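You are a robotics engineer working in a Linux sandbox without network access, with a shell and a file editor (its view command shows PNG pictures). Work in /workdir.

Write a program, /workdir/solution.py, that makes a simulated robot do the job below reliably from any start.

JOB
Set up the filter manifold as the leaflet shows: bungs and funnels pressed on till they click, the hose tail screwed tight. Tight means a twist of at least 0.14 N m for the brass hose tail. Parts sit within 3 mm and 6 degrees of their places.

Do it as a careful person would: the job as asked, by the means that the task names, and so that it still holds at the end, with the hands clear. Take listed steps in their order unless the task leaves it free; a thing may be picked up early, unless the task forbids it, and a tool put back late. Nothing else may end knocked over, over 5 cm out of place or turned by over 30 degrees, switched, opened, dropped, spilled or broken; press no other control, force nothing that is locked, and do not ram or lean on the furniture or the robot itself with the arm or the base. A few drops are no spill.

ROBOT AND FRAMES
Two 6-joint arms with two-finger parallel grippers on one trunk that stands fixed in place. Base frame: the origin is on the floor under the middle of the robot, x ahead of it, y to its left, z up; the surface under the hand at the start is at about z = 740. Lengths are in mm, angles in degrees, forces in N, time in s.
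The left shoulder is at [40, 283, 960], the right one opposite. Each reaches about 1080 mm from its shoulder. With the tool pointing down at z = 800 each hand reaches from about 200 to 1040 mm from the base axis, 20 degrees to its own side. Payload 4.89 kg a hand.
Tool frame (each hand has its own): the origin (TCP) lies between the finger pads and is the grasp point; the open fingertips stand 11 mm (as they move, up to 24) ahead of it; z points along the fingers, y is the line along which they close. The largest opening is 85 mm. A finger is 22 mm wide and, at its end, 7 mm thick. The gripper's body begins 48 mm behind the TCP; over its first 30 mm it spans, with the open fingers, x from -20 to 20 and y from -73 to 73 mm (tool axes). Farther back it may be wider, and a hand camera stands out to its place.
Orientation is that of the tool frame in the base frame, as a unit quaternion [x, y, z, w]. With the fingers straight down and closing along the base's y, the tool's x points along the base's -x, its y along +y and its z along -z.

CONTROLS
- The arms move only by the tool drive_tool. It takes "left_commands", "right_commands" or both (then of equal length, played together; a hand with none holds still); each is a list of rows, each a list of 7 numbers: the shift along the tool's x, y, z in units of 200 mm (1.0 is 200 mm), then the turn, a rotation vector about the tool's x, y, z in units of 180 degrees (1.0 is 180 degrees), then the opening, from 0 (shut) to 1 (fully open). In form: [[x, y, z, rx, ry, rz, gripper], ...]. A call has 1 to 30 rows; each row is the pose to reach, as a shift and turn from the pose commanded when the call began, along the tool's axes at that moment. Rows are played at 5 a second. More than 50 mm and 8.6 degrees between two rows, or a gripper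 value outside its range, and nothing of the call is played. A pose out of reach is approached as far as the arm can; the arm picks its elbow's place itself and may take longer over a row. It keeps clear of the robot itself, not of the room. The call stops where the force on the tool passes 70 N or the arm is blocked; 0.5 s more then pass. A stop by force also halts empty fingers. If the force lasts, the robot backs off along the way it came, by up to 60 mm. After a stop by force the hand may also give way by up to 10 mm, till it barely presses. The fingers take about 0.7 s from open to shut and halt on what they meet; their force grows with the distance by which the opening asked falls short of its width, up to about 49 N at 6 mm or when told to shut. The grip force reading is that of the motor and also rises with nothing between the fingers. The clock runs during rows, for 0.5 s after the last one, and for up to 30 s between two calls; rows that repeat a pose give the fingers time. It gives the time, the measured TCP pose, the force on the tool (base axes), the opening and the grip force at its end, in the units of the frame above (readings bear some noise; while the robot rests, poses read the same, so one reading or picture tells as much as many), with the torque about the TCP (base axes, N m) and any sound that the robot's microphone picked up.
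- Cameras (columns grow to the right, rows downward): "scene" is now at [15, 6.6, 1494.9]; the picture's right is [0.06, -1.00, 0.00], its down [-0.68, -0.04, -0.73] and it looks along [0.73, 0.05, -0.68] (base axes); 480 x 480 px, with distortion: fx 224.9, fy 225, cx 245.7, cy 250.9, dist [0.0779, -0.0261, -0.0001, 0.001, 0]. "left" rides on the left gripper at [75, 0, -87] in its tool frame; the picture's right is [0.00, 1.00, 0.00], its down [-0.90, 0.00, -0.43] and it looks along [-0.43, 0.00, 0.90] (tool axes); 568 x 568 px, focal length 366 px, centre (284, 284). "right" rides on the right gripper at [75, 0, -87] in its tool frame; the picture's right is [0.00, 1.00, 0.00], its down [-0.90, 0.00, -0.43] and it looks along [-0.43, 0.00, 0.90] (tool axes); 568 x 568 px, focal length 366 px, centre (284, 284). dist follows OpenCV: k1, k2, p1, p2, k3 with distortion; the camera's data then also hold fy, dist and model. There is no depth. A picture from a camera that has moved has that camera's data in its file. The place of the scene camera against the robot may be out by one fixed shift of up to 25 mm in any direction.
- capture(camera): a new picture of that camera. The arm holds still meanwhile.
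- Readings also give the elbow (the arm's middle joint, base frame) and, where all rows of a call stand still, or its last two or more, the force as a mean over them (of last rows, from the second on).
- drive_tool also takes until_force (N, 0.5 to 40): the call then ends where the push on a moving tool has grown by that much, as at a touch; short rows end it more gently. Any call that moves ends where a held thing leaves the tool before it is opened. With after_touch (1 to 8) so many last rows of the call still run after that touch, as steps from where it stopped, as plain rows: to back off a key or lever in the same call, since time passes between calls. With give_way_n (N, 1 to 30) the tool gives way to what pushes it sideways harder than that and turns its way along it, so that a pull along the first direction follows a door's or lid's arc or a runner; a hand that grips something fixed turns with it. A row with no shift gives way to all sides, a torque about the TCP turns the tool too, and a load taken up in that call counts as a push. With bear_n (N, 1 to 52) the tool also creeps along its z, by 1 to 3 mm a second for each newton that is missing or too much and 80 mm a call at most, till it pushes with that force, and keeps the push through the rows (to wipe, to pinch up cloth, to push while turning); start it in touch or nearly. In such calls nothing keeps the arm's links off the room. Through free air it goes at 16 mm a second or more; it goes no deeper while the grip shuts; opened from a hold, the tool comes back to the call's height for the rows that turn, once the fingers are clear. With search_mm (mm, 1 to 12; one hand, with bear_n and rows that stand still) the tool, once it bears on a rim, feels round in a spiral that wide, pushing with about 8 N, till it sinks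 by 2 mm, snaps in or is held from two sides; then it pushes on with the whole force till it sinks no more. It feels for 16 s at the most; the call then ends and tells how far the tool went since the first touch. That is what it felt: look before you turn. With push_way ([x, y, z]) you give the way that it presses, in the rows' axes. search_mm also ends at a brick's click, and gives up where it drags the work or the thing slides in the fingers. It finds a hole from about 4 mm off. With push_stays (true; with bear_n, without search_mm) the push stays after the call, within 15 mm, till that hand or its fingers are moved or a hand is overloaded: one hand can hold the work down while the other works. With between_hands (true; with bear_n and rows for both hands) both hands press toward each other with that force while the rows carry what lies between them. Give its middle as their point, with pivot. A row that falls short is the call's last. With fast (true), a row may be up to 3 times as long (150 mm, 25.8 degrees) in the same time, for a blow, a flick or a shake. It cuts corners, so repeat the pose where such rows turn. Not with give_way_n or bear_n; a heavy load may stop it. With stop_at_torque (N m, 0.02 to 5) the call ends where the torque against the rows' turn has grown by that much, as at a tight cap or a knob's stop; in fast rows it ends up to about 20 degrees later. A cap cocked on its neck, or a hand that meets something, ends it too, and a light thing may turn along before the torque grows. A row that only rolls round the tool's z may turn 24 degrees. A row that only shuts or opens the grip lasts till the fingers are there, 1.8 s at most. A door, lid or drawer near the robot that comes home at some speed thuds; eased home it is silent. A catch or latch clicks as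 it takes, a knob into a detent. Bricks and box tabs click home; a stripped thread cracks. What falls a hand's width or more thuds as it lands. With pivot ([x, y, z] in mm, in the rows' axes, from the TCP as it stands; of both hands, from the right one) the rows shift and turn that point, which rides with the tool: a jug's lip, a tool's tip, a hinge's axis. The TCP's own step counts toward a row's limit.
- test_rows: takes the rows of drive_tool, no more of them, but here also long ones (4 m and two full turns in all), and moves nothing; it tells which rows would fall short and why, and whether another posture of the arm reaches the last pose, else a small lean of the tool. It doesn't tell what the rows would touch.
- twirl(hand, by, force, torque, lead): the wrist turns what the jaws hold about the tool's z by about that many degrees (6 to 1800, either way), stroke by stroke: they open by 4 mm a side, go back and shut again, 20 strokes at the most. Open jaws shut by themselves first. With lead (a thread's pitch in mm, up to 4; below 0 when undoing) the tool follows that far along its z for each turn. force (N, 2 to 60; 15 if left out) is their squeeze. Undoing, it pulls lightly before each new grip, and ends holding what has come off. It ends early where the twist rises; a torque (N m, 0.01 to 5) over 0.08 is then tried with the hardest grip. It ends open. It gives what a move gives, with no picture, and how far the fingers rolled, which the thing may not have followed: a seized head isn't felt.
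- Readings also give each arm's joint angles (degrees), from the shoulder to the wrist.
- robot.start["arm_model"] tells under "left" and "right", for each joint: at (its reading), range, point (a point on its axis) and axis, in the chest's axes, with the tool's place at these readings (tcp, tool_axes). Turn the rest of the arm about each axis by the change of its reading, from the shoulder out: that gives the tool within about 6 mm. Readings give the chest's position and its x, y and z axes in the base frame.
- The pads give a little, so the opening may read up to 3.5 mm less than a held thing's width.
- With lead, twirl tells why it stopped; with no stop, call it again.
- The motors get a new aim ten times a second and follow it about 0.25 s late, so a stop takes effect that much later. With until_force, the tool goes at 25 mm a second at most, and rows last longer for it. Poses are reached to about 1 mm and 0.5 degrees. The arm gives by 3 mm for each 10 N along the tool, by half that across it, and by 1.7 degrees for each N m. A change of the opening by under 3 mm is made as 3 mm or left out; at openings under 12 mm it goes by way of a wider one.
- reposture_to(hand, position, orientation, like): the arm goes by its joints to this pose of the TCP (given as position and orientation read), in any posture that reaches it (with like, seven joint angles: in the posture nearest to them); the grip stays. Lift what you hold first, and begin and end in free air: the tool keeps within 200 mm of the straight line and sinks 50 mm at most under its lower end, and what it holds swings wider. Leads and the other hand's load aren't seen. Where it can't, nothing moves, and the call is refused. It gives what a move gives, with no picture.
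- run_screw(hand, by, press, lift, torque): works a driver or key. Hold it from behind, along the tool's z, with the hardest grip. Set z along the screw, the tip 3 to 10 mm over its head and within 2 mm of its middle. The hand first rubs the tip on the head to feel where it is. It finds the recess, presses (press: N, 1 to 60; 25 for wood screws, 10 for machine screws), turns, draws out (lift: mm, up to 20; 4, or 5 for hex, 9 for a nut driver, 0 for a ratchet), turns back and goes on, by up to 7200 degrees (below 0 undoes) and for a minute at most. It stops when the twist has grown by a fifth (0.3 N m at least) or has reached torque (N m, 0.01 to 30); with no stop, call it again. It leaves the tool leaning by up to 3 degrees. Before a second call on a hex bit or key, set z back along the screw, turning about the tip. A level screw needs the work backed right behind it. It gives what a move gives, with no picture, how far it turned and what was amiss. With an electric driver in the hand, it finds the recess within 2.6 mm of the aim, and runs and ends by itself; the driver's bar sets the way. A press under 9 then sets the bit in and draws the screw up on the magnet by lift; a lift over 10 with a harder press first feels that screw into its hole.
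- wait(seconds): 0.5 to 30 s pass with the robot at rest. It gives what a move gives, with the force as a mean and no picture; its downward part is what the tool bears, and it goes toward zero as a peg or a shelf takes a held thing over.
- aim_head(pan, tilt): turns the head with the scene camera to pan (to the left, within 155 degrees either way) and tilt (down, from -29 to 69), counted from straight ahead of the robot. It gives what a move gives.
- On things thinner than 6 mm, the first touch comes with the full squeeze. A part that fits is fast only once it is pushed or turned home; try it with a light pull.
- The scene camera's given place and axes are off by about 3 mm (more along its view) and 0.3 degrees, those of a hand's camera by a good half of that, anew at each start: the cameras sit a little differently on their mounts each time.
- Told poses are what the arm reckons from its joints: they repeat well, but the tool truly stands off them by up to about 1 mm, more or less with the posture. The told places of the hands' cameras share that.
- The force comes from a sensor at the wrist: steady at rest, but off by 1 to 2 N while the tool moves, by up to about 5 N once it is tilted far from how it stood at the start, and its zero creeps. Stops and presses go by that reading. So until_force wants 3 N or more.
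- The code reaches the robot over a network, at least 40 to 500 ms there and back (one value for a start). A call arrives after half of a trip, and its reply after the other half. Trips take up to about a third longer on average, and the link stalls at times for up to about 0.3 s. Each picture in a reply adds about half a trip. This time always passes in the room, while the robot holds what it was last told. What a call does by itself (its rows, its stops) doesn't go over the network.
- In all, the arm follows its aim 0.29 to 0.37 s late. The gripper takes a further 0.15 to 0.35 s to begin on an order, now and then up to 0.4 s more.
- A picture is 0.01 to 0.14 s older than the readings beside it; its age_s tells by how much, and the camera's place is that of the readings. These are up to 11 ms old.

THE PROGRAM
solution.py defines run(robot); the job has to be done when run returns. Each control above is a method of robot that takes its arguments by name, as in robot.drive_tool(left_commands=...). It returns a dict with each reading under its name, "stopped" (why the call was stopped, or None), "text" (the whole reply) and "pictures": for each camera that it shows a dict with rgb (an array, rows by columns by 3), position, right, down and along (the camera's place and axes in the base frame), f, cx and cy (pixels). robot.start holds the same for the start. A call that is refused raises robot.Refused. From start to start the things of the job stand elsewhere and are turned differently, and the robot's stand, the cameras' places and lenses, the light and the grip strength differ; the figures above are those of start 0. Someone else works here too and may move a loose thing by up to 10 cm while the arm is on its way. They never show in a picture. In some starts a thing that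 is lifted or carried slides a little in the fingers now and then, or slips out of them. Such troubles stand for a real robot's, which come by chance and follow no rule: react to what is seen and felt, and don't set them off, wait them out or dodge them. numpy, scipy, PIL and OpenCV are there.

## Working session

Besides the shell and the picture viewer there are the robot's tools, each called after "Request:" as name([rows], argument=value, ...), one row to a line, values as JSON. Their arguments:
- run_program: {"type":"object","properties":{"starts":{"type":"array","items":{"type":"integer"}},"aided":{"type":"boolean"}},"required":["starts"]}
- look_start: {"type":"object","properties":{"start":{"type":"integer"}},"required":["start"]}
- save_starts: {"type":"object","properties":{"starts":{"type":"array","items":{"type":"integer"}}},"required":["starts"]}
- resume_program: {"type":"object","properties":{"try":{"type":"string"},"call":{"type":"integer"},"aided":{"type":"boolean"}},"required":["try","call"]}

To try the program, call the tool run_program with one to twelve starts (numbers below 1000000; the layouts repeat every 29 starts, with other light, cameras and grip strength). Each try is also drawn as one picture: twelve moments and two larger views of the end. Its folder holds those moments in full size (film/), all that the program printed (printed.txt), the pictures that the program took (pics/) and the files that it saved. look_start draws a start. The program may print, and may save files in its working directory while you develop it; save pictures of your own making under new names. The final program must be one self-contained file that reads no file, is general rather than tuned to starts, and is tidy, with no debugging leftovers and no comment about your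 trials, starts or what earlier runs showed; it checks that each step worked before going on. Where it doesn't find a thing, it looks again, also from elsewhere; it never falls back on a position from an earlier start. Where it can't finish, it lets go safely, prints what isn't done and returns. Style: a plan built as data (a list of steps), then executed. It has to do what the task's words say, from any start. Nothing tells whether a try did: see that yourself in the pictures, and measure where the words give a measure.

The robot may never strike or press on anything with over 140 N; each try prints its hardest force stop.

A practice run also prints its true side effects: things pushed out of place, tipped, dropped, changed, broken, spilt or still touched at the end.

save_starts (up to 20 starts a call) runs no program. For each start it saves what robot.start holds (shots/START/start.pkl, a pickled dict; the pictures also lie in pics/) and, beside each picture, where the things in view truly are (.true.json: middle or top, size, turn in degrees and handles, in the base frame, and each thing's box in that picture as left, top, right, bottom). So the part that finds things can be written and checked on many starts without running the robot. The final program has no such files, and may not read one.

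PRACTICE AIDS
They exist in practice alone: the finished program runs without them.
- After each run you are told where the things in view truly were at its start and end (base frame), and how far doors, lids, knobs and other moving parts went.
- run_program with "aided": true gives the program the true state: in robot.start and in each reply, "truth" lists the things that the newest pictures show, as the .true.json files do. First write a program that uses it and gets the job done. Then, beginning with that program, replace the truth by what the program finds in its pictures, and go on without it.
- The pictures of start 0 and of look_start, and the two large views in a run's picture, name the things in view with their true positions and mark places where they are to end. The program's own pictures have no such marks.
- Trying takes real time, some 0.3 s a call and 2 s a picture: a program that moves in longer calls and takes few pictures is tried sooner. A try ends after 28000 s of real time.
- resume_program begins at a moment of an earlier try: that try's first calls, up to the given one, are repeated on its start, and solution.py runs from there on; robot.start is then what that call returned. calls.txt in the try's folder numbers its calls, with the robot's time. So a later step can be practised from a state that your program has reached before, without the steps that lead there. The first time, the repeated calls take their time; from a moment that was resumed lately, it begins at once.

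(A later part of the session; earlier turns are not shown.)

```bash
cd /workdir && cat src/e_bench.py dev/trace.py dev/drop.py dev/lib.py; cat dev/t25.py dev/t30.py dev/sum.py
```

```text
# ---------------------------------------------------------------- what is on the table

COLOURED = 0.35


def showing(picture, kind, body, others):
    """The share of a part that the picture would show, and how much of that has the part's colour."""
    corners = np.vstack(body.shape.hulls())[::3]
    points = body.to_world(corners - 1.5 * unit(corners * [1, 1, 0]) + 0.05 * (body.shape.length - 2 * corners) * UP)
    shown = picture.shows(points)
    for other in others:
        if shown.any():
            shown &= ~other.hides(points, picture.origin)
    columns, rows = picture.project(points[shown]).round().astype(int).T
    return shown.mean(), picture.colours[kind.colour][rows, columns].sum() / max(shown.sum(), 1)


def sits(body, seat):
    """Whether a part that is seen as this body is on its seat."""
    x, y, z = body.middle - seat.middle
    return np.hypot(x, y) < 2.8 and abs(z) < 4.0 and angle_between(body.axis, seat.axis) < 6.0


class Bench:
    """What the robot believes to be on the table."""

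    def __init__(self):
        self.frame = self.rack = self.leaflet = None
        self.loose = []
        self.fitted = []
        self.ground = None

    def seat(self, kind, place):
        return Body(kind.shape, self.frame.to_world(np.array([place, 0.0, kind.seat])), self.frame.axes)

    def assembly(self):
        return manifold_bodies(self.frame, self.fitted) if self.frame else []

    def fixtures(self):
        return self.assembly() + [body for body in (self.rack, self.leaflet) if body]

    def obstacles(self, but=None):
        return self.fixtures() + [part.body for part in self.loose if part is not but]

    def parts(self, kind):
        """The loose parts of a kind that are still needed: propped ones first, then in order along the manifold."""
        needed = sum((kind, place) not in self.fitted for place in kind.places)
        likely = sorted((part for part in self.loose if part.kind is kind), key=lambda part: -part.score)
        return sorted(likely[:needed], key=lambda part: (not part.propped, self.frame.to_own(part.body.middle)[0]))

    def missing(self, kind):
        return len(self.parts(kind)) + sum(done is kind for done, _ in self.fitted) < len(kind.places)

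    def find_fixtures(self, pictures):
        self.rack = find_light_patch(pictures, RACK, RACK.size[2], np.arange(-90, 90, 3.0)) or self.rack
        patch = find_light_patch(pictures, LEAFLET_FOOTPRINT, 0.0, np.arange(-30, 31, 2.5), open_back=True)
        if patch:
            foot = patch.to_world(np.array([-LEAFLET_FOOTPRINT.size[0] / 2, 0.0, 0.0]))
            self.leaflet = Body(LEAFLET_FACE, foot, patch.axes @ turn([0, LEAFLET_LEAN, 0]))

    def confirm(self, picture, part, held=()):
        """Fits a loose part to the picture; tells whether it is there."""
        others = [*self.obstacles(part), *held]
        if part.propped:
            body, support = best_fit(picture, [part.body], loose_freedoms, others)
        else:
            body, support = refine(picture, part.kind, part.body, others, 5.0)
        if support > 0.3 and showing(picture, part.kind, body, others)[1] > COLOURED:
            part.body, part.detail = right_way_up(picture, part.kind, body, others), picture.scale(body.middle)
            if part.body is not body:
                part.propped = part.doubtful = True
            return True
        flat = picture.steepness(part.body.middle) < FLAT_VIEW
        return flat and showing(picture, part.kind, part.body, others)[1] > COLOURED

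    def settle(self, pictures, part):
        """Takes note of how a part lies that may lean on something, or that it is not there."""
        kind, others = part.kind, self.obstacles(part)
        rating, body = find_pose(pictures, part.body, others)
        for picture in pictures:
            body = right_way_up(picture, kind, body, others)
        coloured = max(showing(picture, kind, body, others)[1] for picture in pictures)
        if rating < (0.25 if kind.colour == "white" else 0.1) or coloured < COLOURED:
            return self.loose.remove(part)
        rests = [resting(kind.shape, body.middle, elevation, bearing(body.axis)) for elevation in kind.rests]
        rests += [resting(kind.shape, body.middle, 90, 0, TABLE + RACK_SEAT)] * (kind is DISC)
        rests = [rest for rest in rests if abs(rest.middle - body.middle)[2] < 2.5 and angle_between(rest.axis, body.axis) < 7]
        part.body, part.propped, part.doubtful = [*rests, body][0], not rests, False
        part.score, part.detail = max(part.score, rating + 0.4), pictures[0].scale(body.middle)

    def neighbours(self, part, reach):
        """The other loose parts within reach of this one, the nearest first."""
        room = {other: room_at(part.body.corners, [other.body]).min() for other in self.loose if other is not part}
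        return sorted((other for other in room if room[other] < reach), key=room.get)

    def covered(self, part):
        """Whether another loose part would be lifted with this one."""
        others = [other.body for other in self.neighbours(part, 10)]
        return any(sunk(part.body.moved(lift * UP), others) > 1 for lift in range(9, 46, 3))

    def absorb(self, picture, held=()):
        """Brings the list of loose parts in line with a picture, as far as it shows them well."""
        for part in list(self.loose):
            middle = part.body.middle
            if (picture.scale(middle) > 0.8 * min(part.detail, 1.5) and picture.steepness(middle) > FLAT_VIEW
                    and showing(picture, part.kind, part.body, [*self.obstacles(part), *held])[0] > 0.7
                    and not self.confirm(picture, part, held)):
                self.loose.remove(part)
        solid = [*self.assembly(), *held]
        for new in spot(picture, solid + [part.body for part in self.loose], self.rack):
            if (new.score > 0.6 and picture.steepness(new.body.middle) > FLAT_VIEW
                    and showing(picture, new.kind, new.body, solid)[0] > 0.8):
                rivals = [part for part in self.loose if np.linalg.norm(part.body.middle - new.body.middle) < 30]
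                if all(new.score > rival.score for rival in rivals):
                    self.loose = [part for part in self.loose if part not in rivals] + [new]

    def track_manifold(self, picture, held=()):
        """Fits the manifold, with what is on it, to the picture; tells whether it is there."""
        others = [*held, *(part.body for part in self.loose)]
        free = freedoms(np.diag([3.0, 3.0, 0.5]), [0.7 * UP])
        found = fit([picture], self.assembly(), free, others, 6.0, self.frame.origin + CUP_RIM * UP)
        found.change[2] = 0.0
        if found.support > 0.3:
            self.frame = found.applied(self.frame)
        return found.support > 0.3

    def find_seat(self, picture, kind, place, held):
        """Where a part has to go, judged by the pieces that will carry it."""
        seat, assembly = self.seat(kind, place), self.assembly()
        under = [body for body in assembly if np.linalg.norm(body.middle - seat.origin) < 34]
        found = fit([picture], under, on_table(1.0), [*held, *(body for body in assembly if body not in under)], 2.5)
        return found.applied(seat)

    def examine(self, picture, kind, place):
        """The part as it sits on its seat or sticks askew over it; None if the picture shows none there."""
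        seat = self.seat(kind, place)
        others = [body for body in self.assembly() if np.linalg.norm(body.middle - seat.middle) > 1]
        tilts = [np.zeros(3)] + [tilt * heading(way) for tilt in (12, 26) for way in np.arange(0.0, 360.0, 60.0)]
        guesses = [seat] + [seat.moved(min(0.6 * kind.entry, 7) * UP, turn(tilt), seat.origin) for tilt in tilts]
        body, support = best_fit(picture, spins(guesses), loose_freedoms, others)
        there = support > 0.4 and showing(picture, kind, body, others)[1] > COLOURED
        return right_way_up(picture, kind, body, others) if there else None

    def mark_ground(self):
        """Notes the part of the table that is known to be bare between the things on it."""
        places = [part.body.middle[:2] for kind in KINDS for part in self.parts(kind)] + [self.frame.origin[:2]]
        self.ground = cv2.convexHull(np.array(places, np.float32))

    def inland(self, places):
        return np.array([cv2.pointPolygonTest(self.ground, place[:2].tolist(), True) for place in places])

    def hazard(self, places):
        """How bad it would be if a part fell at each place: off the known table, or on or against a fixture."""
        room = room_at(places * [1, 1, 0] + (TABLE + 20) * UP, self.fixtures())
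        return np.clip(1 - self.inland(places) / 50, 0, 8) + 6 * np.clip(1.3 - room / 55, 0, 1)

    def free_places(self, body, goal, obstacles):
        """Places with room to set the body down on its way to the goal, the handiest first."""
        places = plan_grid(TABLE + 25, 25.0).reshape(-1, 3)
        places = places[self.inland(places) > 10]
        room = room_at(places, obstacles)
        detour = sum(np.linalg.norm(places - end.middle, axis=1) for end in (body, goal))
        chosen = []
        for i in np.argsort(detour + 0.5 * places[:, 0] - 6 * np.minimum(room, 90)):
            if room[i] > body.shape.bound[0] + 18 and all(np.linalg.norm(places[i] - p) > 70 for p in chosen):
                chosen.append(places[i])
        return chosen


# ======== practice instrumentation (not part of the final program)
import sys as _sys, pickle as _pickle, time as _time, traceback as _tb
np.set_printoptions(suppress=True,linewidth=200,precision=1)
_LOG=open('log.txt','w');_PICS=[];_S={'truth':[],'n':0,'t':0,'job':None}
def _log(*a): print('%4d %6.1f'%(_S['n'],_S['t']),*a,file=_LOG,flush=True)
def _who():
    f=_sys._getframe(2);n=[]
    while f and len(n)<9:
        if f.f_code.co_name not in('wrapper','call','advance','install','play','follow','run','_run','<module>','<listcomp>') and 'self' in f.f_locals and isinstance(f.f_locals['self'],(Arm,Job)): n.append(f.f_code.co_name)
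        f=f.f_back
    return '<'.join(n[:3])
class _Robot:
    def __init__(s,r): s.r=r;s.start=r.start;s.Refused=r.Refused
    def __getattr__(s,name):
        def call(**kw):
            r=getattr(s.r,name)(**kw);_S['n']+=1;_S['t']=r.get('time_s',_S['t'])
            if name=='capture':
                t=r.get('truth');_S['truth']=(t['things'] if isinstance(t,dict) else t) or [];_S['pic']=r['pictures'][kw['camera']]
            else:
                h=kw.get('hand') or ('left' if 'left_commands' in kw else 'right')
                p=pose_of(np.array(r[h+'_position']),Rotation.from_quat(r[h+'_orientation']).as_matrix())
                ex={k:v for k,v in r.items() if k not in('text','pictures','truth','stopped','time_s') and not k.startswith(('left','right','chest','head','stopped'))}
                _log('  ',h[0],_who(),len(kw.get(h+'_commands',[])),{k:v for k,v in kw.items() if 'comm' not in k and k not in('hand','push_way')} or '',p,'F',r[h+'_wrist_force'],'o',r[h+'_opening'],'g',r[h+'_grasp_force'],str(r['stopped']).split(': ')[-1][:40] if r['stopped'] else '',ex or '')
            return r
        return call
_KN={'hose tail':'brass','bung':'bung','filter base':'base','support disc':'disc','funnel':'amber','lid':'lid'}
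def _err(kind,body):
    c=[t for t in _S['truth'] if _KN[kind.name] in t['name']]
    if not c: return ''
    t=min(c,key=lambda t:np.linalg.norm(t['centre']-body.middle))
    return 'ERR %s tilt %.1f true %s'%(body.middle-t['centre'],angle_between(body.axis,UP),t['tilt'])
def _b(b): return None if b is None else (b.origin.copy(),b.axes.copy())
def _wrap(cls,name,after=None,before=None):
    f=getattr(cls,name)
    def wrapper(*a,**k):
        if before: before(*a,**k)
        r=f(*a,**k)
        if after: after(r,*a,**k)
        return r
    setattr(cls,name,wrapper)
def _kindof(body): return [k for k in KINDS if k.shape is body.shape][0]
def _pic(r,arm):
    B=_S['job'].bench
    _PICS.append(dict(n=_S['n'],who=_who(),hand=arm.hand,pose=arm.pose.copy(),opening=arm.opening,mount=arm.mount.copy(),truth=_S['truth'],data={k:v for k,v in _S['pic'].items() if k!='rgb'},
        frame=_b(B.frame),fitted=[(KINDS.index(k),p) for k,p in B.fitted],loose=[(KINDS.index(p.kind),*_b(p.body)) for p in B.loose],fixtures=[(f.shape.size,*_b(f)) for f in (B.rack,B.leaflet) if f],
        load=arm.load and (KINDS.index(_kindof(arm.load)),*_b(arm.load)),hold=arm.hold and arm.hold.height))
    _log('  ',arm.hand[0],'PICTURE',len(_PICS)-1,_who())
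_wrap(Arm,'picture',_pic)
_fit0=fit
def fit(*a,**k):
    r=_fit0(*a,**k);_S['fit']=r;return r
_bf0=best_fit
def best_fit(pic,guesses,*a,**k):
    b,s=_bf0(pic,guesses,*a,**k);g=guesses[0];_S['fit']=Fit(np.append(b.middle-g.middle,[0,0,angle_between(b.axis,g.axis)]),None,s,0,None);return b,s
def _f(): r=_S['fit'];return 'sup %.2f n %d ch %s'%(r.support,r.count,r.change)
_wrap(Bench,'confirm',lambda r,s,pic,part,*a:(_sys._getframe(2).f_code.co_name!='absorb' or not r) and _log('      confirm',part.kind.name,part.body.middle,r,_f(),_err(part.kind,part.body)))
def _man(r,s,*a,**k):
    t=[t for t in _S['truth'] if 'manif' in t['name']]
    _log('      manifold',r,_f(),*(('ERR',s.frame.to_world(np.array([17.3,0,0]))[:2]-t[0]['centre'][:2],'%.1f'%wrap(bearing(s.frame.axes[:,0])-t[0]['yaw'])) if t else()))
_wrap(Bench,'track_manifold',_man)
_wrap(Arm,'watch_load',lambda r,s,*a:_log('      load',_f(),r,_err(_kindof(s.load),s.held()[0])))
_wrap(Arm,'note_load',lambda r,s,*a:_log('      note',_f(),'at',s.load.to_world(s.hold.height*UP),_err(_kindof(s.load),s.held()[0])))
_wrap(Bench,'find_seat',lambda r,s,*a:_log('      seat',_f()))
_wrap(Bench,'examine',lambda r,s,pic,k,p:_log('      seated',bool(r and sits(r,s.seat(k,p))),_f(),k.name,r is not None,_err(k,s.seat(k,p))))
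_wrap(Arm,'lower',lambda r,s,pose,*a:_log('      lowered: off',wrap(s.pose-pose)),lambda s,pose,*a:_log('      lower to',pose))
_wrap(Job,'install',None,lambda s,k,p:_log('=====',k.name,p))
_wrap(Job,'recover',None,lambda s,k,p:_log('+++ recover'))
_wrap(Job,'approach',None,lambda s,part,leg:_log('--- pick',part.kind.name,part.body.middle,part.body.axis,leg.hand,leg.hold.height,leg.pick,leg.put,leg.final))
_wrap(Job,'survey',lambda r,s:_log('survey',s.bench.frame.origin,[a.mount for a in s.arms.values()],[(p.kind.name,p.body.middle.round().tolist(),round(p.score,2)) for p in s.bench.loose]))
_wrap(Job,'__init__',lambda r,s,*a:_S.update(job=s))
_ti=Trouble.__init__
def _tinit(s,*a): Exception.__init__(s,*a);_log('!!!!!',type(s).__name__,*a);_S.setdefault('troubles',[]).append('%d:%s'%(_S['n'],a[0][:48]))
Trouble.__init__=_tinit
_run=run
def run(robot):
    t=_time.time()
    try: _run(_Robot(robot))
    except Exception: _log(_tb.format_exc());print(_tb.format_exc().strip().split('\n')[-1][:150])
    _pickle.dump(_PICS,open('pics.pkl','wb'))
    print('calls',_S['n'],'pics',len(_PICS),'real %.0f'%(_time.time()-t),'cpu %.0f'%_time.process_time(),_S.get('troubles',''))
_wrap(Bench,'settle',lambda r,s,pics,part:_log('      settle',part.kind.name,part in s.loose,part.body.middle,'propped',part.propped,'score %.2f'%part.score,_err(part.kind,part.body)))
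_wrap(Job,'hunt',None,lambda s,k:_log('+++ hunt',k.name))

# ======== practice only: lets go of loads in mid air, to exercise the recovery
_DROP={'p':0.16};MOST_TROUBLES=4
_Robot0=_Robot
class _Robot(_Robot0):
    def __init__(s,r):
        super().__init__(r);s.rng=np.random.default_rng(int(abs(sum(r.start['left_position'])*10+sum(r.start['right_position'])*170)));s.count={}
    def drive_tool(s,**kw):
        call=_Robot0.__getattr__(s,'drive_tool');arm=_S['job'].arm;key=arm.hand+'_commands'
        f=_sys._getframe(1);names=[]
        while f: names.append(f.f_code.co_name);f=f.f_back
        if arm.load and len(kw)==1 and key in kw and 'travel' in names and 'free_hand' not in names:
            kind=_kindof(arm.load)
            if s.rng.random()<_DROP['p']*{TAIL:1.5,DISC:2.5,FUNNEL:.6,BUNG:.7}.get(kind,1) and s.count.get(kind,0)<2:
                s.count[kind]=s.count.get(kind,0)+1
                rows=[list(r) for r in kw[key]];k=s.rng.integers(len(rows));rows=(rows+rows[-1:]*3)[:k+3]
                for r in rows[k:]: r[6]=min(arm.hold.width+14,85)/85
                r=call(**{key:rows});_log('##### DROP',kind.name,k,len(kw[key]),np.array(r[arm.hand+'_position']))
                _S.setdefault('troubles',[]).append('DROP '+kind.name[-4:])
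                r=dict(call(**{key:[[0,0,0,0,0,0,min(arm.hold.width+14,85)/85]]*2}));r['stopped']='the held thing left the tool';r[arm.hand+'_opening']=arm.opening
                return r
        return call(**kw)
_inst=Job.install
def _install(s,kind,place):
    if (kind,place) not in SEATS: return
    try: _inst(s,kind,place)
    except GivingUp as e:
        _log('XXXXX gave up',e);_S.setdefault('troubles',[]).append('GAVE UP %s %s'%(kind.name,str(e)[:40]))
        for k in KINDS[KINDS.index(kind):]:
            if (k,place) in SEATS: SEATS.remove((k,place))
        with suppress(Trouble): s.free_hand()
Job.install=_install
PLAN=[(n,_install if n[-1].isdigit() else f,a) for n,f,a in PLAN]
def _tinit(s,*a):
    Exception.__init__(s,*a);_log('!!!!!',type(s).__name__,*a)
    if 'left the fingers' not in a[0]: _S.setdefault('troubles',[]).append('%d:%s'%(_S['n'],a[0][:40]))
Trouble.__init__=_tinit
import sys,pickle,glob,time,os
import numpy as np
np.set_printoptions(suppress=True,linewidth=200,precision=2)
SRC=''.join(open(f).read() for f in sorted(glob.glob('/workdir/src/*.py')))
exec(compile(SRC,'SRC','exec'))
sys.path.insert(0,'/workdir/dev')
from mont import mont
CAMAX=np.array([[0,1,0],[-.9035,0,-.4285],[-.4285,0,.9035]]).T
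def topic(d,opening=85,read=None,hand=None):
    A=np.stack([d[k] for k in('right','down','along')],1)
    if read and hand+'_position' in read:
        pose=pose_of(np.array(read[hand+'_position']),Rotation.from_quat(read[hand+'_orientation']).as_matrix());opening=read[hand+'_opening']
    else:
        R=A@CAMAX.T;pose=pose_of(d['position']-R@CAMERA_PLACE,R)
    return Picture(hand,d,pose,opening,np.zeros(6))
def load(run):
    V=pickle.load(open(run+'/views.pkl','rb'))
    for v in V: v['P']=topic(v['pic'],85,v['read'],v['hand'])
    return V
RUNS=sorted(glob.glob('/workdir/runs/01[34]_start*'))
def alltruth(V):
    T={}
    for v in V:
        for t in v['truth'] or []: T[(t['name'],tuple(np.round(np.array(t['centre'])/8)))]=t
    L=[]
    for t in T.values():
        if not any(u['name']==t['name'] and np.linalg.norm(np.subtract(u['centre'],t['centre']))<5 for u in L): L.append(t)
    return L
KN={'brass':TAIL,'bung':BUNG,'base':BASE,'disc':DISC,'amber':FUNNEL,'lid':LID}
def tbody(t):
    k=[v for n,v in KN.items() if n in t['name']]
    if not k:
        R=turn(t['yaw']*UP);return None,Body(None,np.array([*t['centre'][:2],TABLE])-R[:,0]*17.3,R)
    k=k[0]
    if t['tilt']>45: return k,resting(k.shape,t['centre'],90-t['tilt'],t['yaw']+(180 if k is FUNNEL else -90))
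    return k,Body(k.shape,np.array(t['centre'])-UP*k.shape.length/2)
def draw(P,bodies,others=(),z=1,col=(0,255,0),im=None):
    if im is None: im=cv2.resize(P.rgb[:,:,::-1],None,fx=z,fy=z,interpolation=cv2.INTER_CUBIC)
    if bodies:
        for p in visible_edges(P,bodies,others)[1]:
            x,y=((p+.5)*z-.5).round().astype(int);cv2.circle(im,(x,y),0 if z<3 else 1,col,-1)
    return im
def crop(P,im,body,z,half=None):
    c=(P.project(body.middle)+.5)*z;h=int(half or body.shape.bound[0]*P.scale(body.middle)*z*1.3)
    return cv2.getRectSubPix(im,(2*h,2*h),(float(c[0]),float(c[1])))
def loadcal(run):
    V=load(run);cal,o,a=pickle.load(open(run+'/cal.pkl','rb'))
    for v in V: v['P'].remount(cal[v['hand']])
    return V,Body(None,o,a)
def tryload(run):
    run=run if run.startswith('/') else glob.glob('/workdir/runs/%s*'%run)[0]
    M=pickle.load(open(run+'/pics.pkl','rb'));F=[f for f in sorted(glob.glob(run+'/pics/*.png'),key=lambda f:int(os.path.basename(f).split('_')[0])) if not os.path.basename(f).startswith('000')]
    for m,f in zip(M,F[-len(M):]): m['file']=f
    return M
def pic(m):
    return Picture(m['hand'],{**m['data'],'rgb':cv2.imread(m['file'])[:,:,::-1]},m['pose'],m['opening'],m['mount'])
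def benchof(m):
    B=Bench();B.frame=m['frame'] and Body(None,*m['frame']);B.loose=[Part(KINDS[k],Body(KINDS[k].shape,o,a)) for k,o,a in m['loose']];F=[Body(Box(s),o,a) for s,o,a in m['fixtures']]+[None,None]
    B.fitted=[(KINDS[k],p) for k,p in m['fitted']];B.rack,B.leaflet=F[:2];return B
def heldof(m): return [Body(KINDS[m['load'][0]].shape,*m['load'][1:]).from_tool(m['pose'])] if m['load'] else []
from lib import *
# full pictures with overlays: RUN:idx[:x,y,z] (crop round a place)
ims=[]
for a in sys.argv[1:]:
    r,i,*c=a.split(':');m=tryload(r)[int(i)];P=pic(m);B=benchof(m);H=heldof(m)
    z=3 if c else 1
    im=draw(P,H+B.assembly()+[p.body for p in B.loose],z=z)
    if c: im=crop(P,im,Body(Box((60,60,.1)),np.array(eval(c[0]),float)),z)
    im=cv2.resize(im,(500,500),interpolation=cv2.INTER_AREA);cv2.putText(im,r[-7:]+':'+i,(4,18),0,.6,(0,255,255),2);ims.append(im)
mont(ims,'/workdir/tmp/m.png',min(3,len(ims)),500)
from lib import *
# best views of a place after a given call: RUN:call:x,y,z
ims=[]
for a in sys.argv[1:]:
    r,n,c=a.split(':');c=np.array(eval(c),float);M=tryload(r);n=int(n)
    C=[(i,m,pic(m)) for i,m in enumerate(M) if n<=m['n']<n+45];C=[t for t in C if t[2].shows(c[None])[0]]
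    C.sort(key=lambda t:-t[2].scale(c))
    for i,m,P in C[:2]:
        B=benchof(m);im=draw(P,B.assembly()+[p.body for p in B.loose],z=3);im=crop(P,im,Body(Box((90,90,.1)),c),3)
        im=cv2.resize(im,(400,400),interpolation=cv2.INTER_AREA);cv2.putText(im,'%s:%d'%(r[-7:],i),(4,18),0,.6,(0,255,255),2);ims.append(im)
mont(ims,'/workdir/tmp/m.png',4,400)
import sys,re,glob
def nums(s): return [float(x) for x in re.findall(r'-?\d+\.?\d*',s)]
for pat in sys.argv[1:]:
  for run in sorted(glob.glob('/workdir/runs/%s*'%pat)):
    print('##',run.split('/')[-1],end='')
    for l in open(run+'/log.txt'):
        l=re.sub(' +',' ',l.strip());w=l.split(' ')
        if '=====' in l: print('\n%s %s:'%(w[0],l.split('===== ')[1].split(' ')[-2][:4]),end='')
        elif '--- pick' in l: print(' |%s'%('L' if ' left ' in l else 'R'),end='')
        elif 'lower to' in l: v=nums(l.split('lower to')[1]);print(' ln%.0f'%(v[4]**2+v[5]**2)**.5,end='')
        elif 'lowered' in l: print(' L(%.1f %.1f %.1f)'%tuple(nums(l.split('off')[1])[:3]),end='')
        elif 'first touch' in l: print(' S(%s)'%l.split("touch': [")[1].split(']')[0].replace(',',''),end='')
        elif ' load sup' in l: v=nums(l.split('sup')[1]);print(' ld%.2f(%.1f %.1f %.1f %.0f)'%(v[0],*v[2:5],sum(x*x for x in v[5:8])**.5),end='')
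        elif ' seated ' in l: v=nums(l.split('sup')[1]);print(' %s%.2f(%.1f %.1f %.1f %.0f)'%('OK' if 'True' in l else 'NOT',v[0],*v[2:5],sum(x*x for x in v[5:8])**.5),end='')
        elif '!!!!!' in l: print(' !!%s %s'%(w[0],l.split('!!!!!')[1][:60]),end='')
        if 'snap' in l: print(' SNAP',end='')
        if ' push<' in l: print(' p%.0f'%nums(l.split(' F ')[1])[2],end='')
        if 'passed its limit' in l: print(' LIMIT',end='')
    print()
```

```bash
cd /workdir && cat src/c_vision.py src/d_finding.py
```

```text
# ---------------------------------------------------------------- pictures

FLAT_VIEW = 30.0


class Picture:
    """A hand camera's picture with its geometry; mount corrects the camera's told place."""

    def __init__(self, hand, data, pose, opening, mount):
        self.hand = hand
        self.told_origin = np.asarray(data["position"], float)
        self.told_axes = np.stack([data[name] for name in ("right", "down", "along")], 1)
        self.remount(mount)
        self.focal, self.centre = data["f"], np.array([data["cx"], data["cy"]]) - 0.5
        self.rgb = np.ascontiguousarray(data["rgb"])
        if "dist" in data:
            lens = np.array([[data["f"], 0, self.centre[0]], [0, data["fy"], self.centre[1]], [0, 0, 1]])
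            plain = lens.copy()
            plain[1, 1] = data["f"]
            self.rgb = cv2.undistort(self.rgb, lens, np.asarray(data["dist"], float), None, plain)
        self.size = np.array(self.rgb.shape[1::-1])
        self.smooth = cv2.GaussianBlur(self.rgb.astype(np.float32), (0, 0), 0.7)
        self.gripper = [body.from_tool(pose) for body in hand_bodies(opening)]
        self.clear = ~self.cover(self.gripper, 3)

    def remount(self, mount):
        self.origin = self.told_origin + self.told_axes @ mount[:3]
        self.axes = self.told_axes @ turn(mount[3:])

    def project(self, points):
        q = (points - self.origin) @ self.axes
        return self.centre + self.focal * q[..., :2] / np.maximum(q[..., 2:], 8.0)

    def at_height(self, pixel, height):
        ray = self.axes @ np.append((np.asarray(pixel) - self.centre) / self.focal, 1.0)
        return self.origin + ray * (height - self.origin[2]) / min(ray[2], -0.05)

    def scale(self, point):
        """Pixels to the millimetre at a point."""
        return self.focal / max((point - self.origin) @ self.axes[:, 2], 8.0)

    def steepness(self, point):
        """The angle at which the camera looks down on a point."""
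        return elevation_of(self.origin - point)

    def frames(self, pixels, border=2):
        return np.all((pixels > border) & (pixels < self.size - 1 - border), -1)

    def shows(self, points):
        """Which points lie in the picture and clear of the fingers."""
        pixels = self.project(points)
        column, row = np.moveaxis(np.clip(pixels.round(), 0, self.size - 1).astype(int), -1, 0)
        return self.frames(pixels) & self.clear[row, column]

    def cover(self, bodies, grow=0, corner=(0, 0), zoom=1.0, size=None):
        """The mask of the pixels that the bodies cover, in the picture or in a zoomed window of it."""
        mask = np.zeros(self.size[::-1] if size is None else (size, size), np.uint8)
        for body in bodies:
            for piece in body.shape.hulls():
                points = np.clip((self.project(body.to_world(piece)) - corner) * zoom, -2e4, 2e4)
                cv2.fillConvexPoly(mask, cv2.convexHull((points * 16).astype(np.int32)), 1, shift=4)
        return grown(mask, grow) if grow else mask > 0

    @cached_property
    def colours(self):
        """A mask for each colour of part, with the glare that washes it out filled in."""
        plain = self.smooth[self.clear & (np.ptp(self.smooth, axis=2) < 0.3 * self.smooth.max(2))]
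        cast = plain.mean(0) / plain.mean() if len(plain) else np.ones(3)
        balanced = np.where(self.smooth.min(2, keepdims=True) > 235, self.smooth, self.smooth / cast)
        hue, saturation, value = cv2.split(cv2.cvtColor(balanced.astype(np.float32) / 255, cv2.COLOR_RGB2HSV))
        near = self.scale(self.at_height(self.centre * [1, 0.6], TABLE + 25))
        masks = {"white": (saturation < 0.25) & (value > 0.45) & self.clear}
        for colour, middle, spread in (("red", 2, 17), ("amber", 43, 23), ("blue", 218, 24)):
            tinted = (np.abs(wrap(hue - middle)) < spread) & self.clear
            strong = tinted & (saturation > 0.42) & (value > 0.12)
            mask = strong | tinted & (saturation > 0.13) & (value > 0.75) & grown(strong, 14 * near + 1)
            masks[colour] = mask | ~grown(~grown(mask, 6 * near + 1), 6 * near + 1) & (value > 0.85) & self.clear
        return masks


def sample(image, pixels):
    return cv2.remap(image, pixels.astype(np.float32), None, cv2.INTER_LINEAR, borderMode=cv2.BORDER_REPLICATE)


def grown(mask, by):
    return cv2.distanceTransform((mask == 0).astype(np.uint8), cv2.DIST_L2, 5) <= by + 0.3


# ---------------------------------------------------------------- fitting shapes to edges

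@dataclass
class Fit:
    change: np.ndarray        # shift and rotation vector about the pivot
    pivot: np.ndarray
    support: float            # share of the visible outline that lies on edges
    count: int                # visible outline points
    weight: np.ndarray        # what the picture tells about the change (inverse covariance)

    def applied(self, body):
        return body.moved(self.change[:3], turn(self.change[3:]), self.pivot)


def freedoms(shifts=(), turns=()):
    """Columns: the ways a fit may move a body, each as long as its expected error."""
    return np.array([np.append(v, np.zeros(3)) for v in shifts] + [np.append(np.zeros(3), v) for v in turns]).T


def on_table(spread, swing=0.0):
    return freedoms(spread * np.eye(3)[:2], [swing * UP] if swing else [])


def visible_edges(picture, bodies, others):
    """Points on the bodies' edges that the picture shows, with their pixels and normals there."""
    points, tangents = [], []
    for body in bodies:
        spacing = max(4.0 / picture.scale(body.middle), 1.3)
        for q, way in body.shape.edges(body.to_own(picture.origin), spacing):
            points.append(body.to_world(q))
            tangents.append(way @ body.axes.T)
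    points, tangents = np.vstack(points), np.vstack(tangents)
    keep = np.flatnonzero(picture.frames(picture.project(points), 4))
    for body in [*bodies, *others, *picture.gripper]:
        keep = keep[~body.hides(points[keep], picture.origin)]
    points, pixels = points[keep], picture.project(points[keep])
    along = unit(picture.project(points + 0.1 * tangents[keep]) - pixels)
    return points, pixels, along[:, ::-1] * [1, -1]


def edge_peaks(picture, pixels, normals, reach):
    """Offsets along the normals at which the picture has edges, and how sure each is (0 to 1)."""
    offsets = np.arange(-reach - 2.0, reach + 2.1, 0.5)
    spots = pixels[:, None] + offsets[:, None] * normals[:, None]
    left, middle, right = (sample(picture.smooth, spots + side * normals[:, None, ::-1] * [1, -1]) for side in (-1, 0, 1))
    level, slant, offsets = (left + 2 * middle + right) / 8, (right - left)[:, 2:-2] / 2, offsets[2:-2]
    strength = np.linalg.norm(level[:, 4:] - level[:, :-4], axis=-1) - 0.7 * np.linalg.norm(slant, axis=-1)
    strength = np.maximum(strength, 0).astype(np.float32)
    strongest = cv2.dilate(strength, np.ones((1, 13), np.uint8))[:, 1:-1]
    before, here, after = strength[:, :-2], strength[:, 1:-1], strength[:, 2:]
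    peak = (here > before) & (here >= after) & (here > 0.35 * strongest)
    places = offsets[1:-1] + 0.25 * (after - before) / np.maximum(2 * here - before - after, 1e-3) * peak
    sure = peak * here ** 2 / (here ** 2 + 5.0 ** 2)
    best = np.argsort(-sure, 1)[:, :7]
    return np.take_along_axis(places, best, 1), np.take_along_axis(sure, best, 1)


def edge_evidence(picture, bodies, others, pivot, reach):
    """For each visible edge point: the edges near it, how sure they are, and how a change of place moves it."""
    points, pixels, normals = visible_edges(picture, bodies, others)
    if len(points) < 12:
        return None
    push = np.stack([np.sum((picture.project(points + 0.1 * way) - pixels) * normals, 1) / 0.1 for way in np.eye(3)], 1)
    return *edge_peaks(picture, pixels, normals, round(reach)), np.c_[push, np.radians(np.cross(points - pivot, push))]


def fit(pictures, bodies, free, others=(), search=4.0, pivot=None):
    """Moves the bodies together, within their freedoms, until their edges lie on those in the pictures."""
    pivot = bodies[0].middle if pivot is None else pivot
    result = unseen = Fit(np.zeros(6), pivot, 0.0, 0, np.zeros((6, 6)))
    amounts = np.zeros(free.shape[1])
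    wide = float(np.clip(search * pictures[0].scale(pivot), 3.0, 24.0))
    for reach, widths in ((wide, (2.0, 1.5, 1.5)), (5.0, (2.0, 1.5, 1.2, 1.0)), (3.0, (1.0, 0.8, 0.7, 0.7))):
        moved = [result.applied(body) for body in bodies]
        evidence = [edge_evidence(picture, moved, others, pivot + result.change[:3], reach) for picture in pictures]
        if not any(evidence):
            return unseen
        places, sure, effect = map(np.vstack, zip(*filter(None, evidence)))
        rates = effect @ free
        step = coarse_step(rates, places, sure, reach) if reach == wide else np.zeros(len(amounts))
        for width in widths:
            misses = places - (rates @ step)[:, None]
            belief = sure * np.exp(-0.5 * (misses / width) ** 2)
            total = belief.sum(1)
            trust = total / (total + 0.15) / (3 * width) ** 2
            wanted = (belief * places).sum(1) / np.maximum(total, 1e-9)
            step = np.linalg.solve(rates.T * trust @ rates + np.eye(len(step)), rates.T * trust @ wanted - amounts)
        amounts = amounts + step
        result = Fit(free @ amounts, pivot, float(belief.max(1).mean()), len(places), effect.T * trust @ effect)
    return result


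def coarse_step(rates, places, sure, reach):
    """The best step found by a search that narrows down on the best ones of a cloud of steps."""
    offsets = np.arange(-2 * reach, 2 * reach + 0.6, 0.5)
    misses = places[..., None] - offsets
    ways = np.linalg.svd(rates, full_matrices=False)[2]
    pixels = np.maximum(np.abs(rates @ ways.T).max(0), 1e-6)
    dice, steps = np.random.default_rng(0), np.zeros((1, len(ways)))
    for spread, width, count in ((0.6 * reach, 2.5, 700), (3.0, 1.8, 30), (1.5, 1.3, 20)):
        cloud = dice.normal(size=(count, 1, len(ways))) * np.minimum(spread / pixels, spread / reach * 2) @ ways
        steps = np.vstack([steps, *(steps + cloud)])
        worth = (sure[..., None] * np.exp(-0.5 * (misses / width) ** 2)).max(1)
        cells = np.clip(np.rint(2 * (rates @ steps.T + 2 * reach)).astype(int), 0, len(offsets) - 1)
        steps = steps[np.argsort(0.01 * np.sum(steps ** 2, 1) - np.take_along_axis(worth, cells, 1).mean(0))[:12]]
    return steps[0]


def best_fit(picture, guesses, free, others=(), search=4.0):
    """The guess that fits best, where it fits, and its support; the first guess is given the benefit of the doubt."""
    fits = [fit([picture], [guess], free(guess), others, search) for guess in guesses]
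    best = np.argmax([found.support + 0.04 * (found is fits[0]) for found in fits])
    return fits[best].applied(guesses[best]), fits[best].support


# ---------------------------------------------------------------- finding things

def rest_freedoms(picture, body, spread):
    """How a part at rest can be out of its believed place; a flat view tells little about its distance."""
    away = heading(bearing(body.middle - picture.origin))
    trust = min(picture.steepness(body.middle) / 45, 1.0) ** 4
    turns = [8 * UP] * int(abs(body.axis[2]) < 0.99) + [8 * body.axis] * bool(body.shape.nut)
    return freedoms([spread * trust * away, spread * np.cross(UP, away), (1.2 - 0.8 * trust) * UP], turns)


def loose_freedoms(body):
    """How a part that stands on something, maybe askew, can be out of its believed place."""
    turns = [*cross_axes(body.axis)] + [2 * body.axis] * bool(body.shape.nut)
    return freedoms(np.diag([2.0, 2.0, 2.5]), 4 * np.array(turns))


def turned_over(picture, body, others):
    """Whether the picture shows a disc the other way up than this body, to judge by the dots on its top."""
    facing = unit(picture.origin - body.middle) @ body.axis
    across = np.moveaxis(np.mgrid[-24:24:0.75, -24:24:0.75], 0, -1)
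    points = body.to_world(np.append(across, np.full((64, 64, 1), DISC_PLATE + 2.5 * np.sign(facing)), -1))
    face = np.linalg.norm(across, axis=-1) < 16
    shown = face & picture.shows(points)
    for other in others:
        shown[shown] = ~other.hides(points[shown], picture.origin)
    if picture.scale(body.middle) < 1.5 or abs(facing) < 0.5 or shown.sum() < 0.6 * face.sum():
        return False
    grey = sample(picture.smooth, picture.project(points)).min(2)
    spectrum = np.abs(np.fft.fft2(np.clip(grey - cv2.GaussianBlur(grey, (0, 0), 2), -12, 12) * shown, (128, 128)))
    lattice = spectrum[np.abs(np.hypot(*np.meshgrid(*[np.fft.fftfreq(128, 0.75)] * 2)) * DISC_DOTS - 1) < 0.15]
    dots = lattice.max() / (np.median(lattice) + 1e-6)
    return dots > 11 if facing < 0 else dots < 6.5 and np.median(grey[shown]) < 249


def right_way_up(picture, kind, body, others):
    """The body; a disc, whose outline is the same either way up, is turned to match the face that shows."""
    if kind is DISC and turned_over(picture, body, others):
        return body.moved(0.0, turn(180 * body.axes[:, 0]), body.to_world(DISC_PLATE * UP))
    return body


def spins(bodies):
    """The bodies; one with a nut comes at three turns about its axis."""
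    return [body.spun(angle) for body in bodies for angle in ((0, -20, 20) if body.shape.nut else (0,))]


def rest_guesses(kind, place, floor):
    """The ways in which a part of this kind may rest at a place, the upright one first."""
    for elevation in kind.rests if floor == TABLE else kind.rests[:1]:
        if abs(elevation) < 90:
            azimuths = np.arange(0.0, 360.0, 15.0)
        else:
            azimuths = np.arange(0.0, 60.0, 15.0) if kind.shape.nut else [0.0]
        for azimuth in azimuths:
            yield resting(kind.shape, place, elevation, azimuth, floor)


def match_outline(picture, patch, seen, kind, floor):
    """The rest of this kind whose silhouette best covers a patch of colour, and the overlap (0 to 1)."""
    rows, columns = np.nonzero(patch)
    middle = np.array([columns.mean(), rows.mean()])
    place = picture.at_height(middle, floor + kind.shape.length / 2)
    radius = kind.shape.bound[0] * picture.scale(place)
    if not 0.25 * radius ** 2 < len(rows) < 12 * radius ** 2 or not in_work_area(place):
        return None, 0.0
    zoom, size = min(1.0, 20 / radius), 64
    half = int(max(np.ptp(columns), np.ptp(rows)) * zoom / 2) + size // 2
    warp = np.c_[np.eye(2) * zoom, half - middle * zoom]
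    patch, seen = (cv2.warpAffine(m.astype(np.float32), warp, (2 * half, 2 * half)) for m in (patch, seen))
    best = None, 0.0
    for body in rest_guesses(kind, place, floor):
        corner = picture.project(body.middle) - size / 2 / zoom
        inside = picture.cover([body], 0, corner, zoom, size)
        rim = grown(inside, 4) & ~inside
        covered, showing, spilt = (cv2.matchTemplate(a, b.astype(np.float32), cv2.TM_CCORR)
                                   for a, b in ((patch, inside), (seen, inside), (patch, rim)))
        overlap = covered / (np.maximum(showing, 0.85 * inside.sum()) + 1.5 * spilt + 1)
        overlap -= 0.03 * (body.axis[2] < 0.99 and kind not in (FUNNEL, TAIL))
        row, column = np.unravel_index(np.argmax(overlap), overlap.shape)
        if overlap[row, column] > best[1]:
            pixel = middle + (np.array([column, row]) + size / 2 - half) / zoom
            best = body.moved(picture.at_height(pixel, body.middle[2]) - body.middle), float(overlap[row, column])
        if best[1] > 0.86 and body.axis[2] > 0.99 and kind in (BUNG, BASE, LID, DISC):
            break
    return best


def refine(picture, kind, body, others, spread):
    """Fits a resting part to the picture, trying the rests that look much the same too; gives it with its support."""
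    azimuth = bearing(body.axis)
    rests = [resting(kind.shape, body.middle, elevation, azimuth + half) for elevation in kind.rests
             for half in ((0, 180) if abs(elevation) < 90 else (0,))]
    guesses = [body] + [rest for rest in rests if not 15 < angle_between(rest.axis, body.axis) < 175
                        and angle_between(rest.axis, body.axis) > 5 and abs(rest.middle[2] - body.middle[2]) < 5]
    body, support = best_fit(picture, spins(guesses), lambda guess: rest_freedoms(picture, guess, spread), others, spread)
    nearest = min(guesses, key=lambda guess: abs(guess.axis[2] - body.axis[2]))
    return body.moved((nearest.middle[2] - body.middle[2]) * UP), support


def sunk(body, others):
    """How deep a body would stick in the table or in other bodies."""
    points = body.corners
    depths = [-other.shape.distance(other.to_own(points)) * other.shape.holds(other.to_own(points)) for other in others]
    return np.max([TABLE - points[:, 2], *depths])


def find_pose(pictures, first, others):
    """How a part lies near a first guess, whatever it leans on, and how well (0 to 1) the pictures bear that out."""
    def rated(body, free, search):
        found = fit(pictures, [body], free, others, search)
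        body = found.applied(body)
        return found.support - 3 / np.sqrt(found.count + 1) - max(sunk(body, others) - 2, 0) / 30, body

    guesses = [first] + [resting(first.shape, first.middle, elevation, azimuth, TABLE + floor)
                         for floor in (0, 13, 26) for elevation in range(-90, 91, 30)
                         for azimuth in range(0, 360, {90: 360, 60: 60}.get(abs(elevation), 30))]
    rough = [rated(body, freedoms(6 * np.eye(3), 9 * np.array(cross_axes(body.axis))), 12.0) for body in guesses]
    likely = spins([body for _, body in sorted(rough, key=lambda pair: -pair[0])[:8]])
    return max((rated(body, loose_freedoms(body), 5.0) for body in likely), key=lambda pair: pair[0])


def outlines(mask):
    return cv2.findContours(mask.astype(np.uint8), cv2.RETR_LIST, cv2.CHAIN_APPROX_SIMPLE)[0]


def white_outlines(picture, seen):
    """Oval patches of a disc's or lid's size that are lighter than their surroundings at some level."""
    light, ovals = picture.smooth.min(2) * seen, []
    for level in np.arange(80, 254, 7):
        for outline in outlines(cv2.morphologyEx((light > level).astype(np.uint8), cv2.MORPH_CLOSE, np.ones((3, 3)))):
            area = -cv2.contourArea(outline, True)
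            if area > 250 and len(outline) > 8:
                centre, diameters, _ = cv2.fitEllipse(outline)
                longest = max(diameters) / picture.scale(picture.at_height(centre, TABLE + 25))
                fill = area / cv2.contourArea(cv2.convexHull(outline))
                if 34 < longest < 75 and min(diameters) > 0.45 * max(diameters) and fill > 0.87:
                    ovals.append((fill, np.array(centre), min(diameters), outline))
    kept = []
    for _, centre, diameter, outline in sorted(ovals, key=lambda oval: -oval[0]):
        if all(np.linalg.norm(centre - other) > diameter / 2 for other, _ in kept):
            kept.append((centre, outline))
    return [outline for _, outline in kept]


def spot(picture, known, rack, least=0.55):
    """The loose parts that match a picture at least that well; known bodies are in the way and are not reported."""
    sightings = []
    seen = picture.clear & ~picture.cover(known, 2)
    for colour in ("amber", "red", "blue", "white"):
        for outline in white_outlines(picture, seen) if colour == "white" else outlines(picture.colours[colour] & seen):
            patch = cv2.drawContours(np.zeros(seen.shape, np.uint8), [outline], 0, 1, -1) > 0
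            place = picture.at_height(outline.mean((0, 1)), TABLE + RACK_SEAT)
            racked = rack is not None and rack.shape.distance(rack.to_own(place)) < 12
            while cv2.contourArea(outline, True) < 0 and (patch & seen).sum() > 120:
                candidates = []
                for kind in (kind for kind in KINDS if kind.colour == colour):
                    floor = TABLE + RACK_SEAT * (racked and kind is DISC)
                    body, overlap = match_outline(picture, patch & seen, seen, kind, floor)
                    if overlap > least:
                        body, support = refine(picture, kind, body, known, 4.0)
                        candidates.append(Part(kind, body, (overlap + support) / 2, picture.scale(body.middle)))
                best = max(candidates, key=lambda sighting: sighting.score, default=None)
                if best is None or best.score < least:
                    break
                sightings.append(best)
                seen &= ~picture.cover([best.body], 3)
    return sightings


WORK_AREA = np.array([[400.0, -560.0], [1260.0, 780.0]])


def in_work_area(place):
    inside = np.all((place[:2] > WORK_AREA[0]) & (place[:2] < WORK_AREA[1]))
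    return inside and min(np.linalg.norm((place - shoulder(hand))[:2]) for hand in SIDE) < 1140


def plan_grid(height, step):
    """Places on a level plane over the work area; rows run along x and columns along y."""
    x, y = (np.arange(low, high, step) for low, high in WORK_AREA.T)
    return np.stack(np.broadcast_arrays(x[:, None], y, height), -1)


def plan_view(picture, places):
    return sample(picture.smooth, picture.project(places)).mean(2), picture.shows(places)


def rim_map(pictures, height, radii, step):
    """How much each place of a level plane looks like the middle of circles with these radii."""
    places = plan_grid(TABLE + height, step)
    offset = np.moveaxis(np.mgrid[-22:23, -22:23] * step, 0, -1)
    ring = sum(np.exp(-0.5 * (np.linalg.norm(offset, axis=-1) - radius) ** 2) for radius in radii)
    kernel = ring / ring.sum() * np.exp(2j * np.radians(bearing(offset)))
    rims = np.zeros(places.shape[:2], np.float32)
    for picture in pictures:
        grey, shown = plan_view(picture, places)
        slope = cv2.Sobel(grey, -1, 0, 1) + 1j * cv2.Sobel(grey, -1, 1, 0)
        lines = shown * slope ** 2 / (np.abs(slope) ** 2 + 40.0 ** 2)
        rims = np.maximum(rims, sum(cv2.filter2D(part(lines), -1, part(kernel)) for part in (np.real, np.imag)))
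    return cv2.GaussianBlur(cv2.dilate(rims.astype(np.float32), np.ones((5, 5), np.uint8)), (0, 0), 1.0)


def top_circles(fitted, place):
    """The height and the radii of the topmost wide circles at a place of the manifold."""
    shape, foot = CUP, CUP_RIM - CUP.length
    for kind in (kind for kind in KINDS if (kind, place) in fitted):
        shape, foot = kind.shape, kind.seat
    height = max(h for h, radius in shape.outline if radius > 15)
    return foot + height, {radius for h, radius in shape.outline + shape.bore + shape.rings if h == height and radius > 10}


def find_manifold(pictures, fitted):
    """The manifold's frame, from three rims in a row; None if it is not in the pictures."""
    step, rows = 1.5, []
    places = plan_grid(TABLE, step)
    rims = [rim_map(pictures, *top_circles(fitted, place), step) for place in CUP_PLACES]
    for yaw in np.arange(0.0, 360.0, 1.5):
        three = np.stack([np.roll(rim, np.rint(-heading(yaw)[:2] * place / step).astype(int), (0, 1))
                          for rim, place in zip(rims, CUP_PLACES)])
        three = three.sum(0) + three.min(0)
        rows.append((three.max(), yaw, places[np.unravel_index(np.argmax(three), three.shape)]))
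    best, tried = (0.33, None), []
    for _, yaw, place in sorted(rows, key=lambda row: -row[0]):
        if len(tried) < 3 and all(np.linalg.norm(place - other) > 15 for other in tried):
            tried.append(place)
            for angle in (end + off for end in (0.0, 180.0) for off in (-1.5, 0.0, 1.5)):
                frame = Body(None, place, turn((yaw + angle) * UP))
                bodies = manifold_bodies(frame, fitted)
                middles = np.array([body.middle for body in bodies])
                picture = max(pictures, key=lambda p: p.shows(middles).sum() - np.linalg.norm(p.origin - place) / 1e3)
                found = fit([picture], bodies, freedoms(np.diag([5.0, 5.0, 2.0]), [UP]), search=7.0, pivot=place)
                found.change[2] = 0.0
                best = max(best, (found.support, found.applied(frame)), key=lambda pair: pair[0])
    return best[1]


def calibrate(pictures, frame):
    """The camera's shift and turn on its mount, and the manifold's frame, from views of the manifold."""
    mount = np.zeros(6)
    slack = np.diag(np.array([0.4, 0.4, 0.4, 0.06, 0.06, 0.06]) ** 2)
    expected = np.array([2.0, 2.0, 2.0, 0.2, 0.2, 0.2, 10.0, 10.0, 3.0])
    for _ in range(2):
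        pivot = frame.origin + 50 * UP
        normal, right = np.diag(expected ** -2), -np.append(mount, np.zeros(3)) / expected ** 2
        for picture in pictures:
            picture.remount(mount)
            found = fit([picture], manifold_bodies(frame), freedoms(4 * np.eye(3), 2 * np.eye(3)), search=7, pivot=pivot)
            if found.support > 0.35:
                effect = np.zeros((6, 9))
                effect[:3, :3] = effect[3:, 3:6] = -picture.axes
                effect[:3, 3:6] = -np.radians(np.cross(picture.axes.T, pivot - picture.origin)).T
                effect[[0, 1, 5], [6, 7, 8]] = 1.0
                weight = np.linalg.solve(np.eye(6) + found.weight @ slack, found.weight)
                normal, right = normal + effect.T @ weight @ effect, right + effect.T @ weight @ found.change
        step = np.linalg.solve(normal, right)
        mount, frame = mount + step[:6], frame.moved(np.append(step[6:8], 0.0), turn(step[8] * UP), pivot)
    return mount, frame


def light_map(pictures, height, step=4.0):
    """Places on a level plane, and how far (0 to 1) all pictures agree that they are lighter than the table."""
    places = plan_grid(height, step)
    light = np.full(places.shape[:2], np.nan, np.float32)
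    for picture in pictures:
        grey, shown = plan_view(picture, places)
        if shown.sum() > 1000:
            table = np.percentile(grey[shown], 25) + 1.0
            light = np.fmin(light, np.where(shown, np.clip((grey / table - 1.3) / 0.5, 0, 1), np.nan))
    return places, np.nan_to_num(light, nan=0.5).astype(np.float32)


def find_light_patch(pictures, shape, height, yaws, open_back=False):
    """The box whose footprint best matches a light patch on the dark table, or None."""
    places, light = light_map(pictures, TABLE + height)
    offsets = np.stack(np.meshgrid(*[np.arange(-70, 71) * 4.0] * 2, [0.0], indexing="ij"), -1)[:, :, 0]
    best = 0.4, None
    for yaw in yaws:
        own = offsets @ turn(yaw * UP)
        outside = (np.abs(own[..., :2]) - np.array(shape.size[:2]) / 2).max(-1)
        near = (np.abs(outside) < 24) & ((own[..., 0] < 0) | (not open_back))
        inner, outer = near & (outside < 0), near & (outside >= 0)
        kernel = (inner / inner.sum() - outer / outer.sum()).astype(np.float32)
        match = cv2.filter2D(light - 0.5, -1, kernel, borderType=cv2.BORDER_CONSTANT)
        if match.max() > best[0]:
            place = places[np.unravel_index(np.argmax(match), match.shape)]
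            best = match.max(), Body(shape, place - height * UP, turn(yaw * UP))
    return best[1]
```

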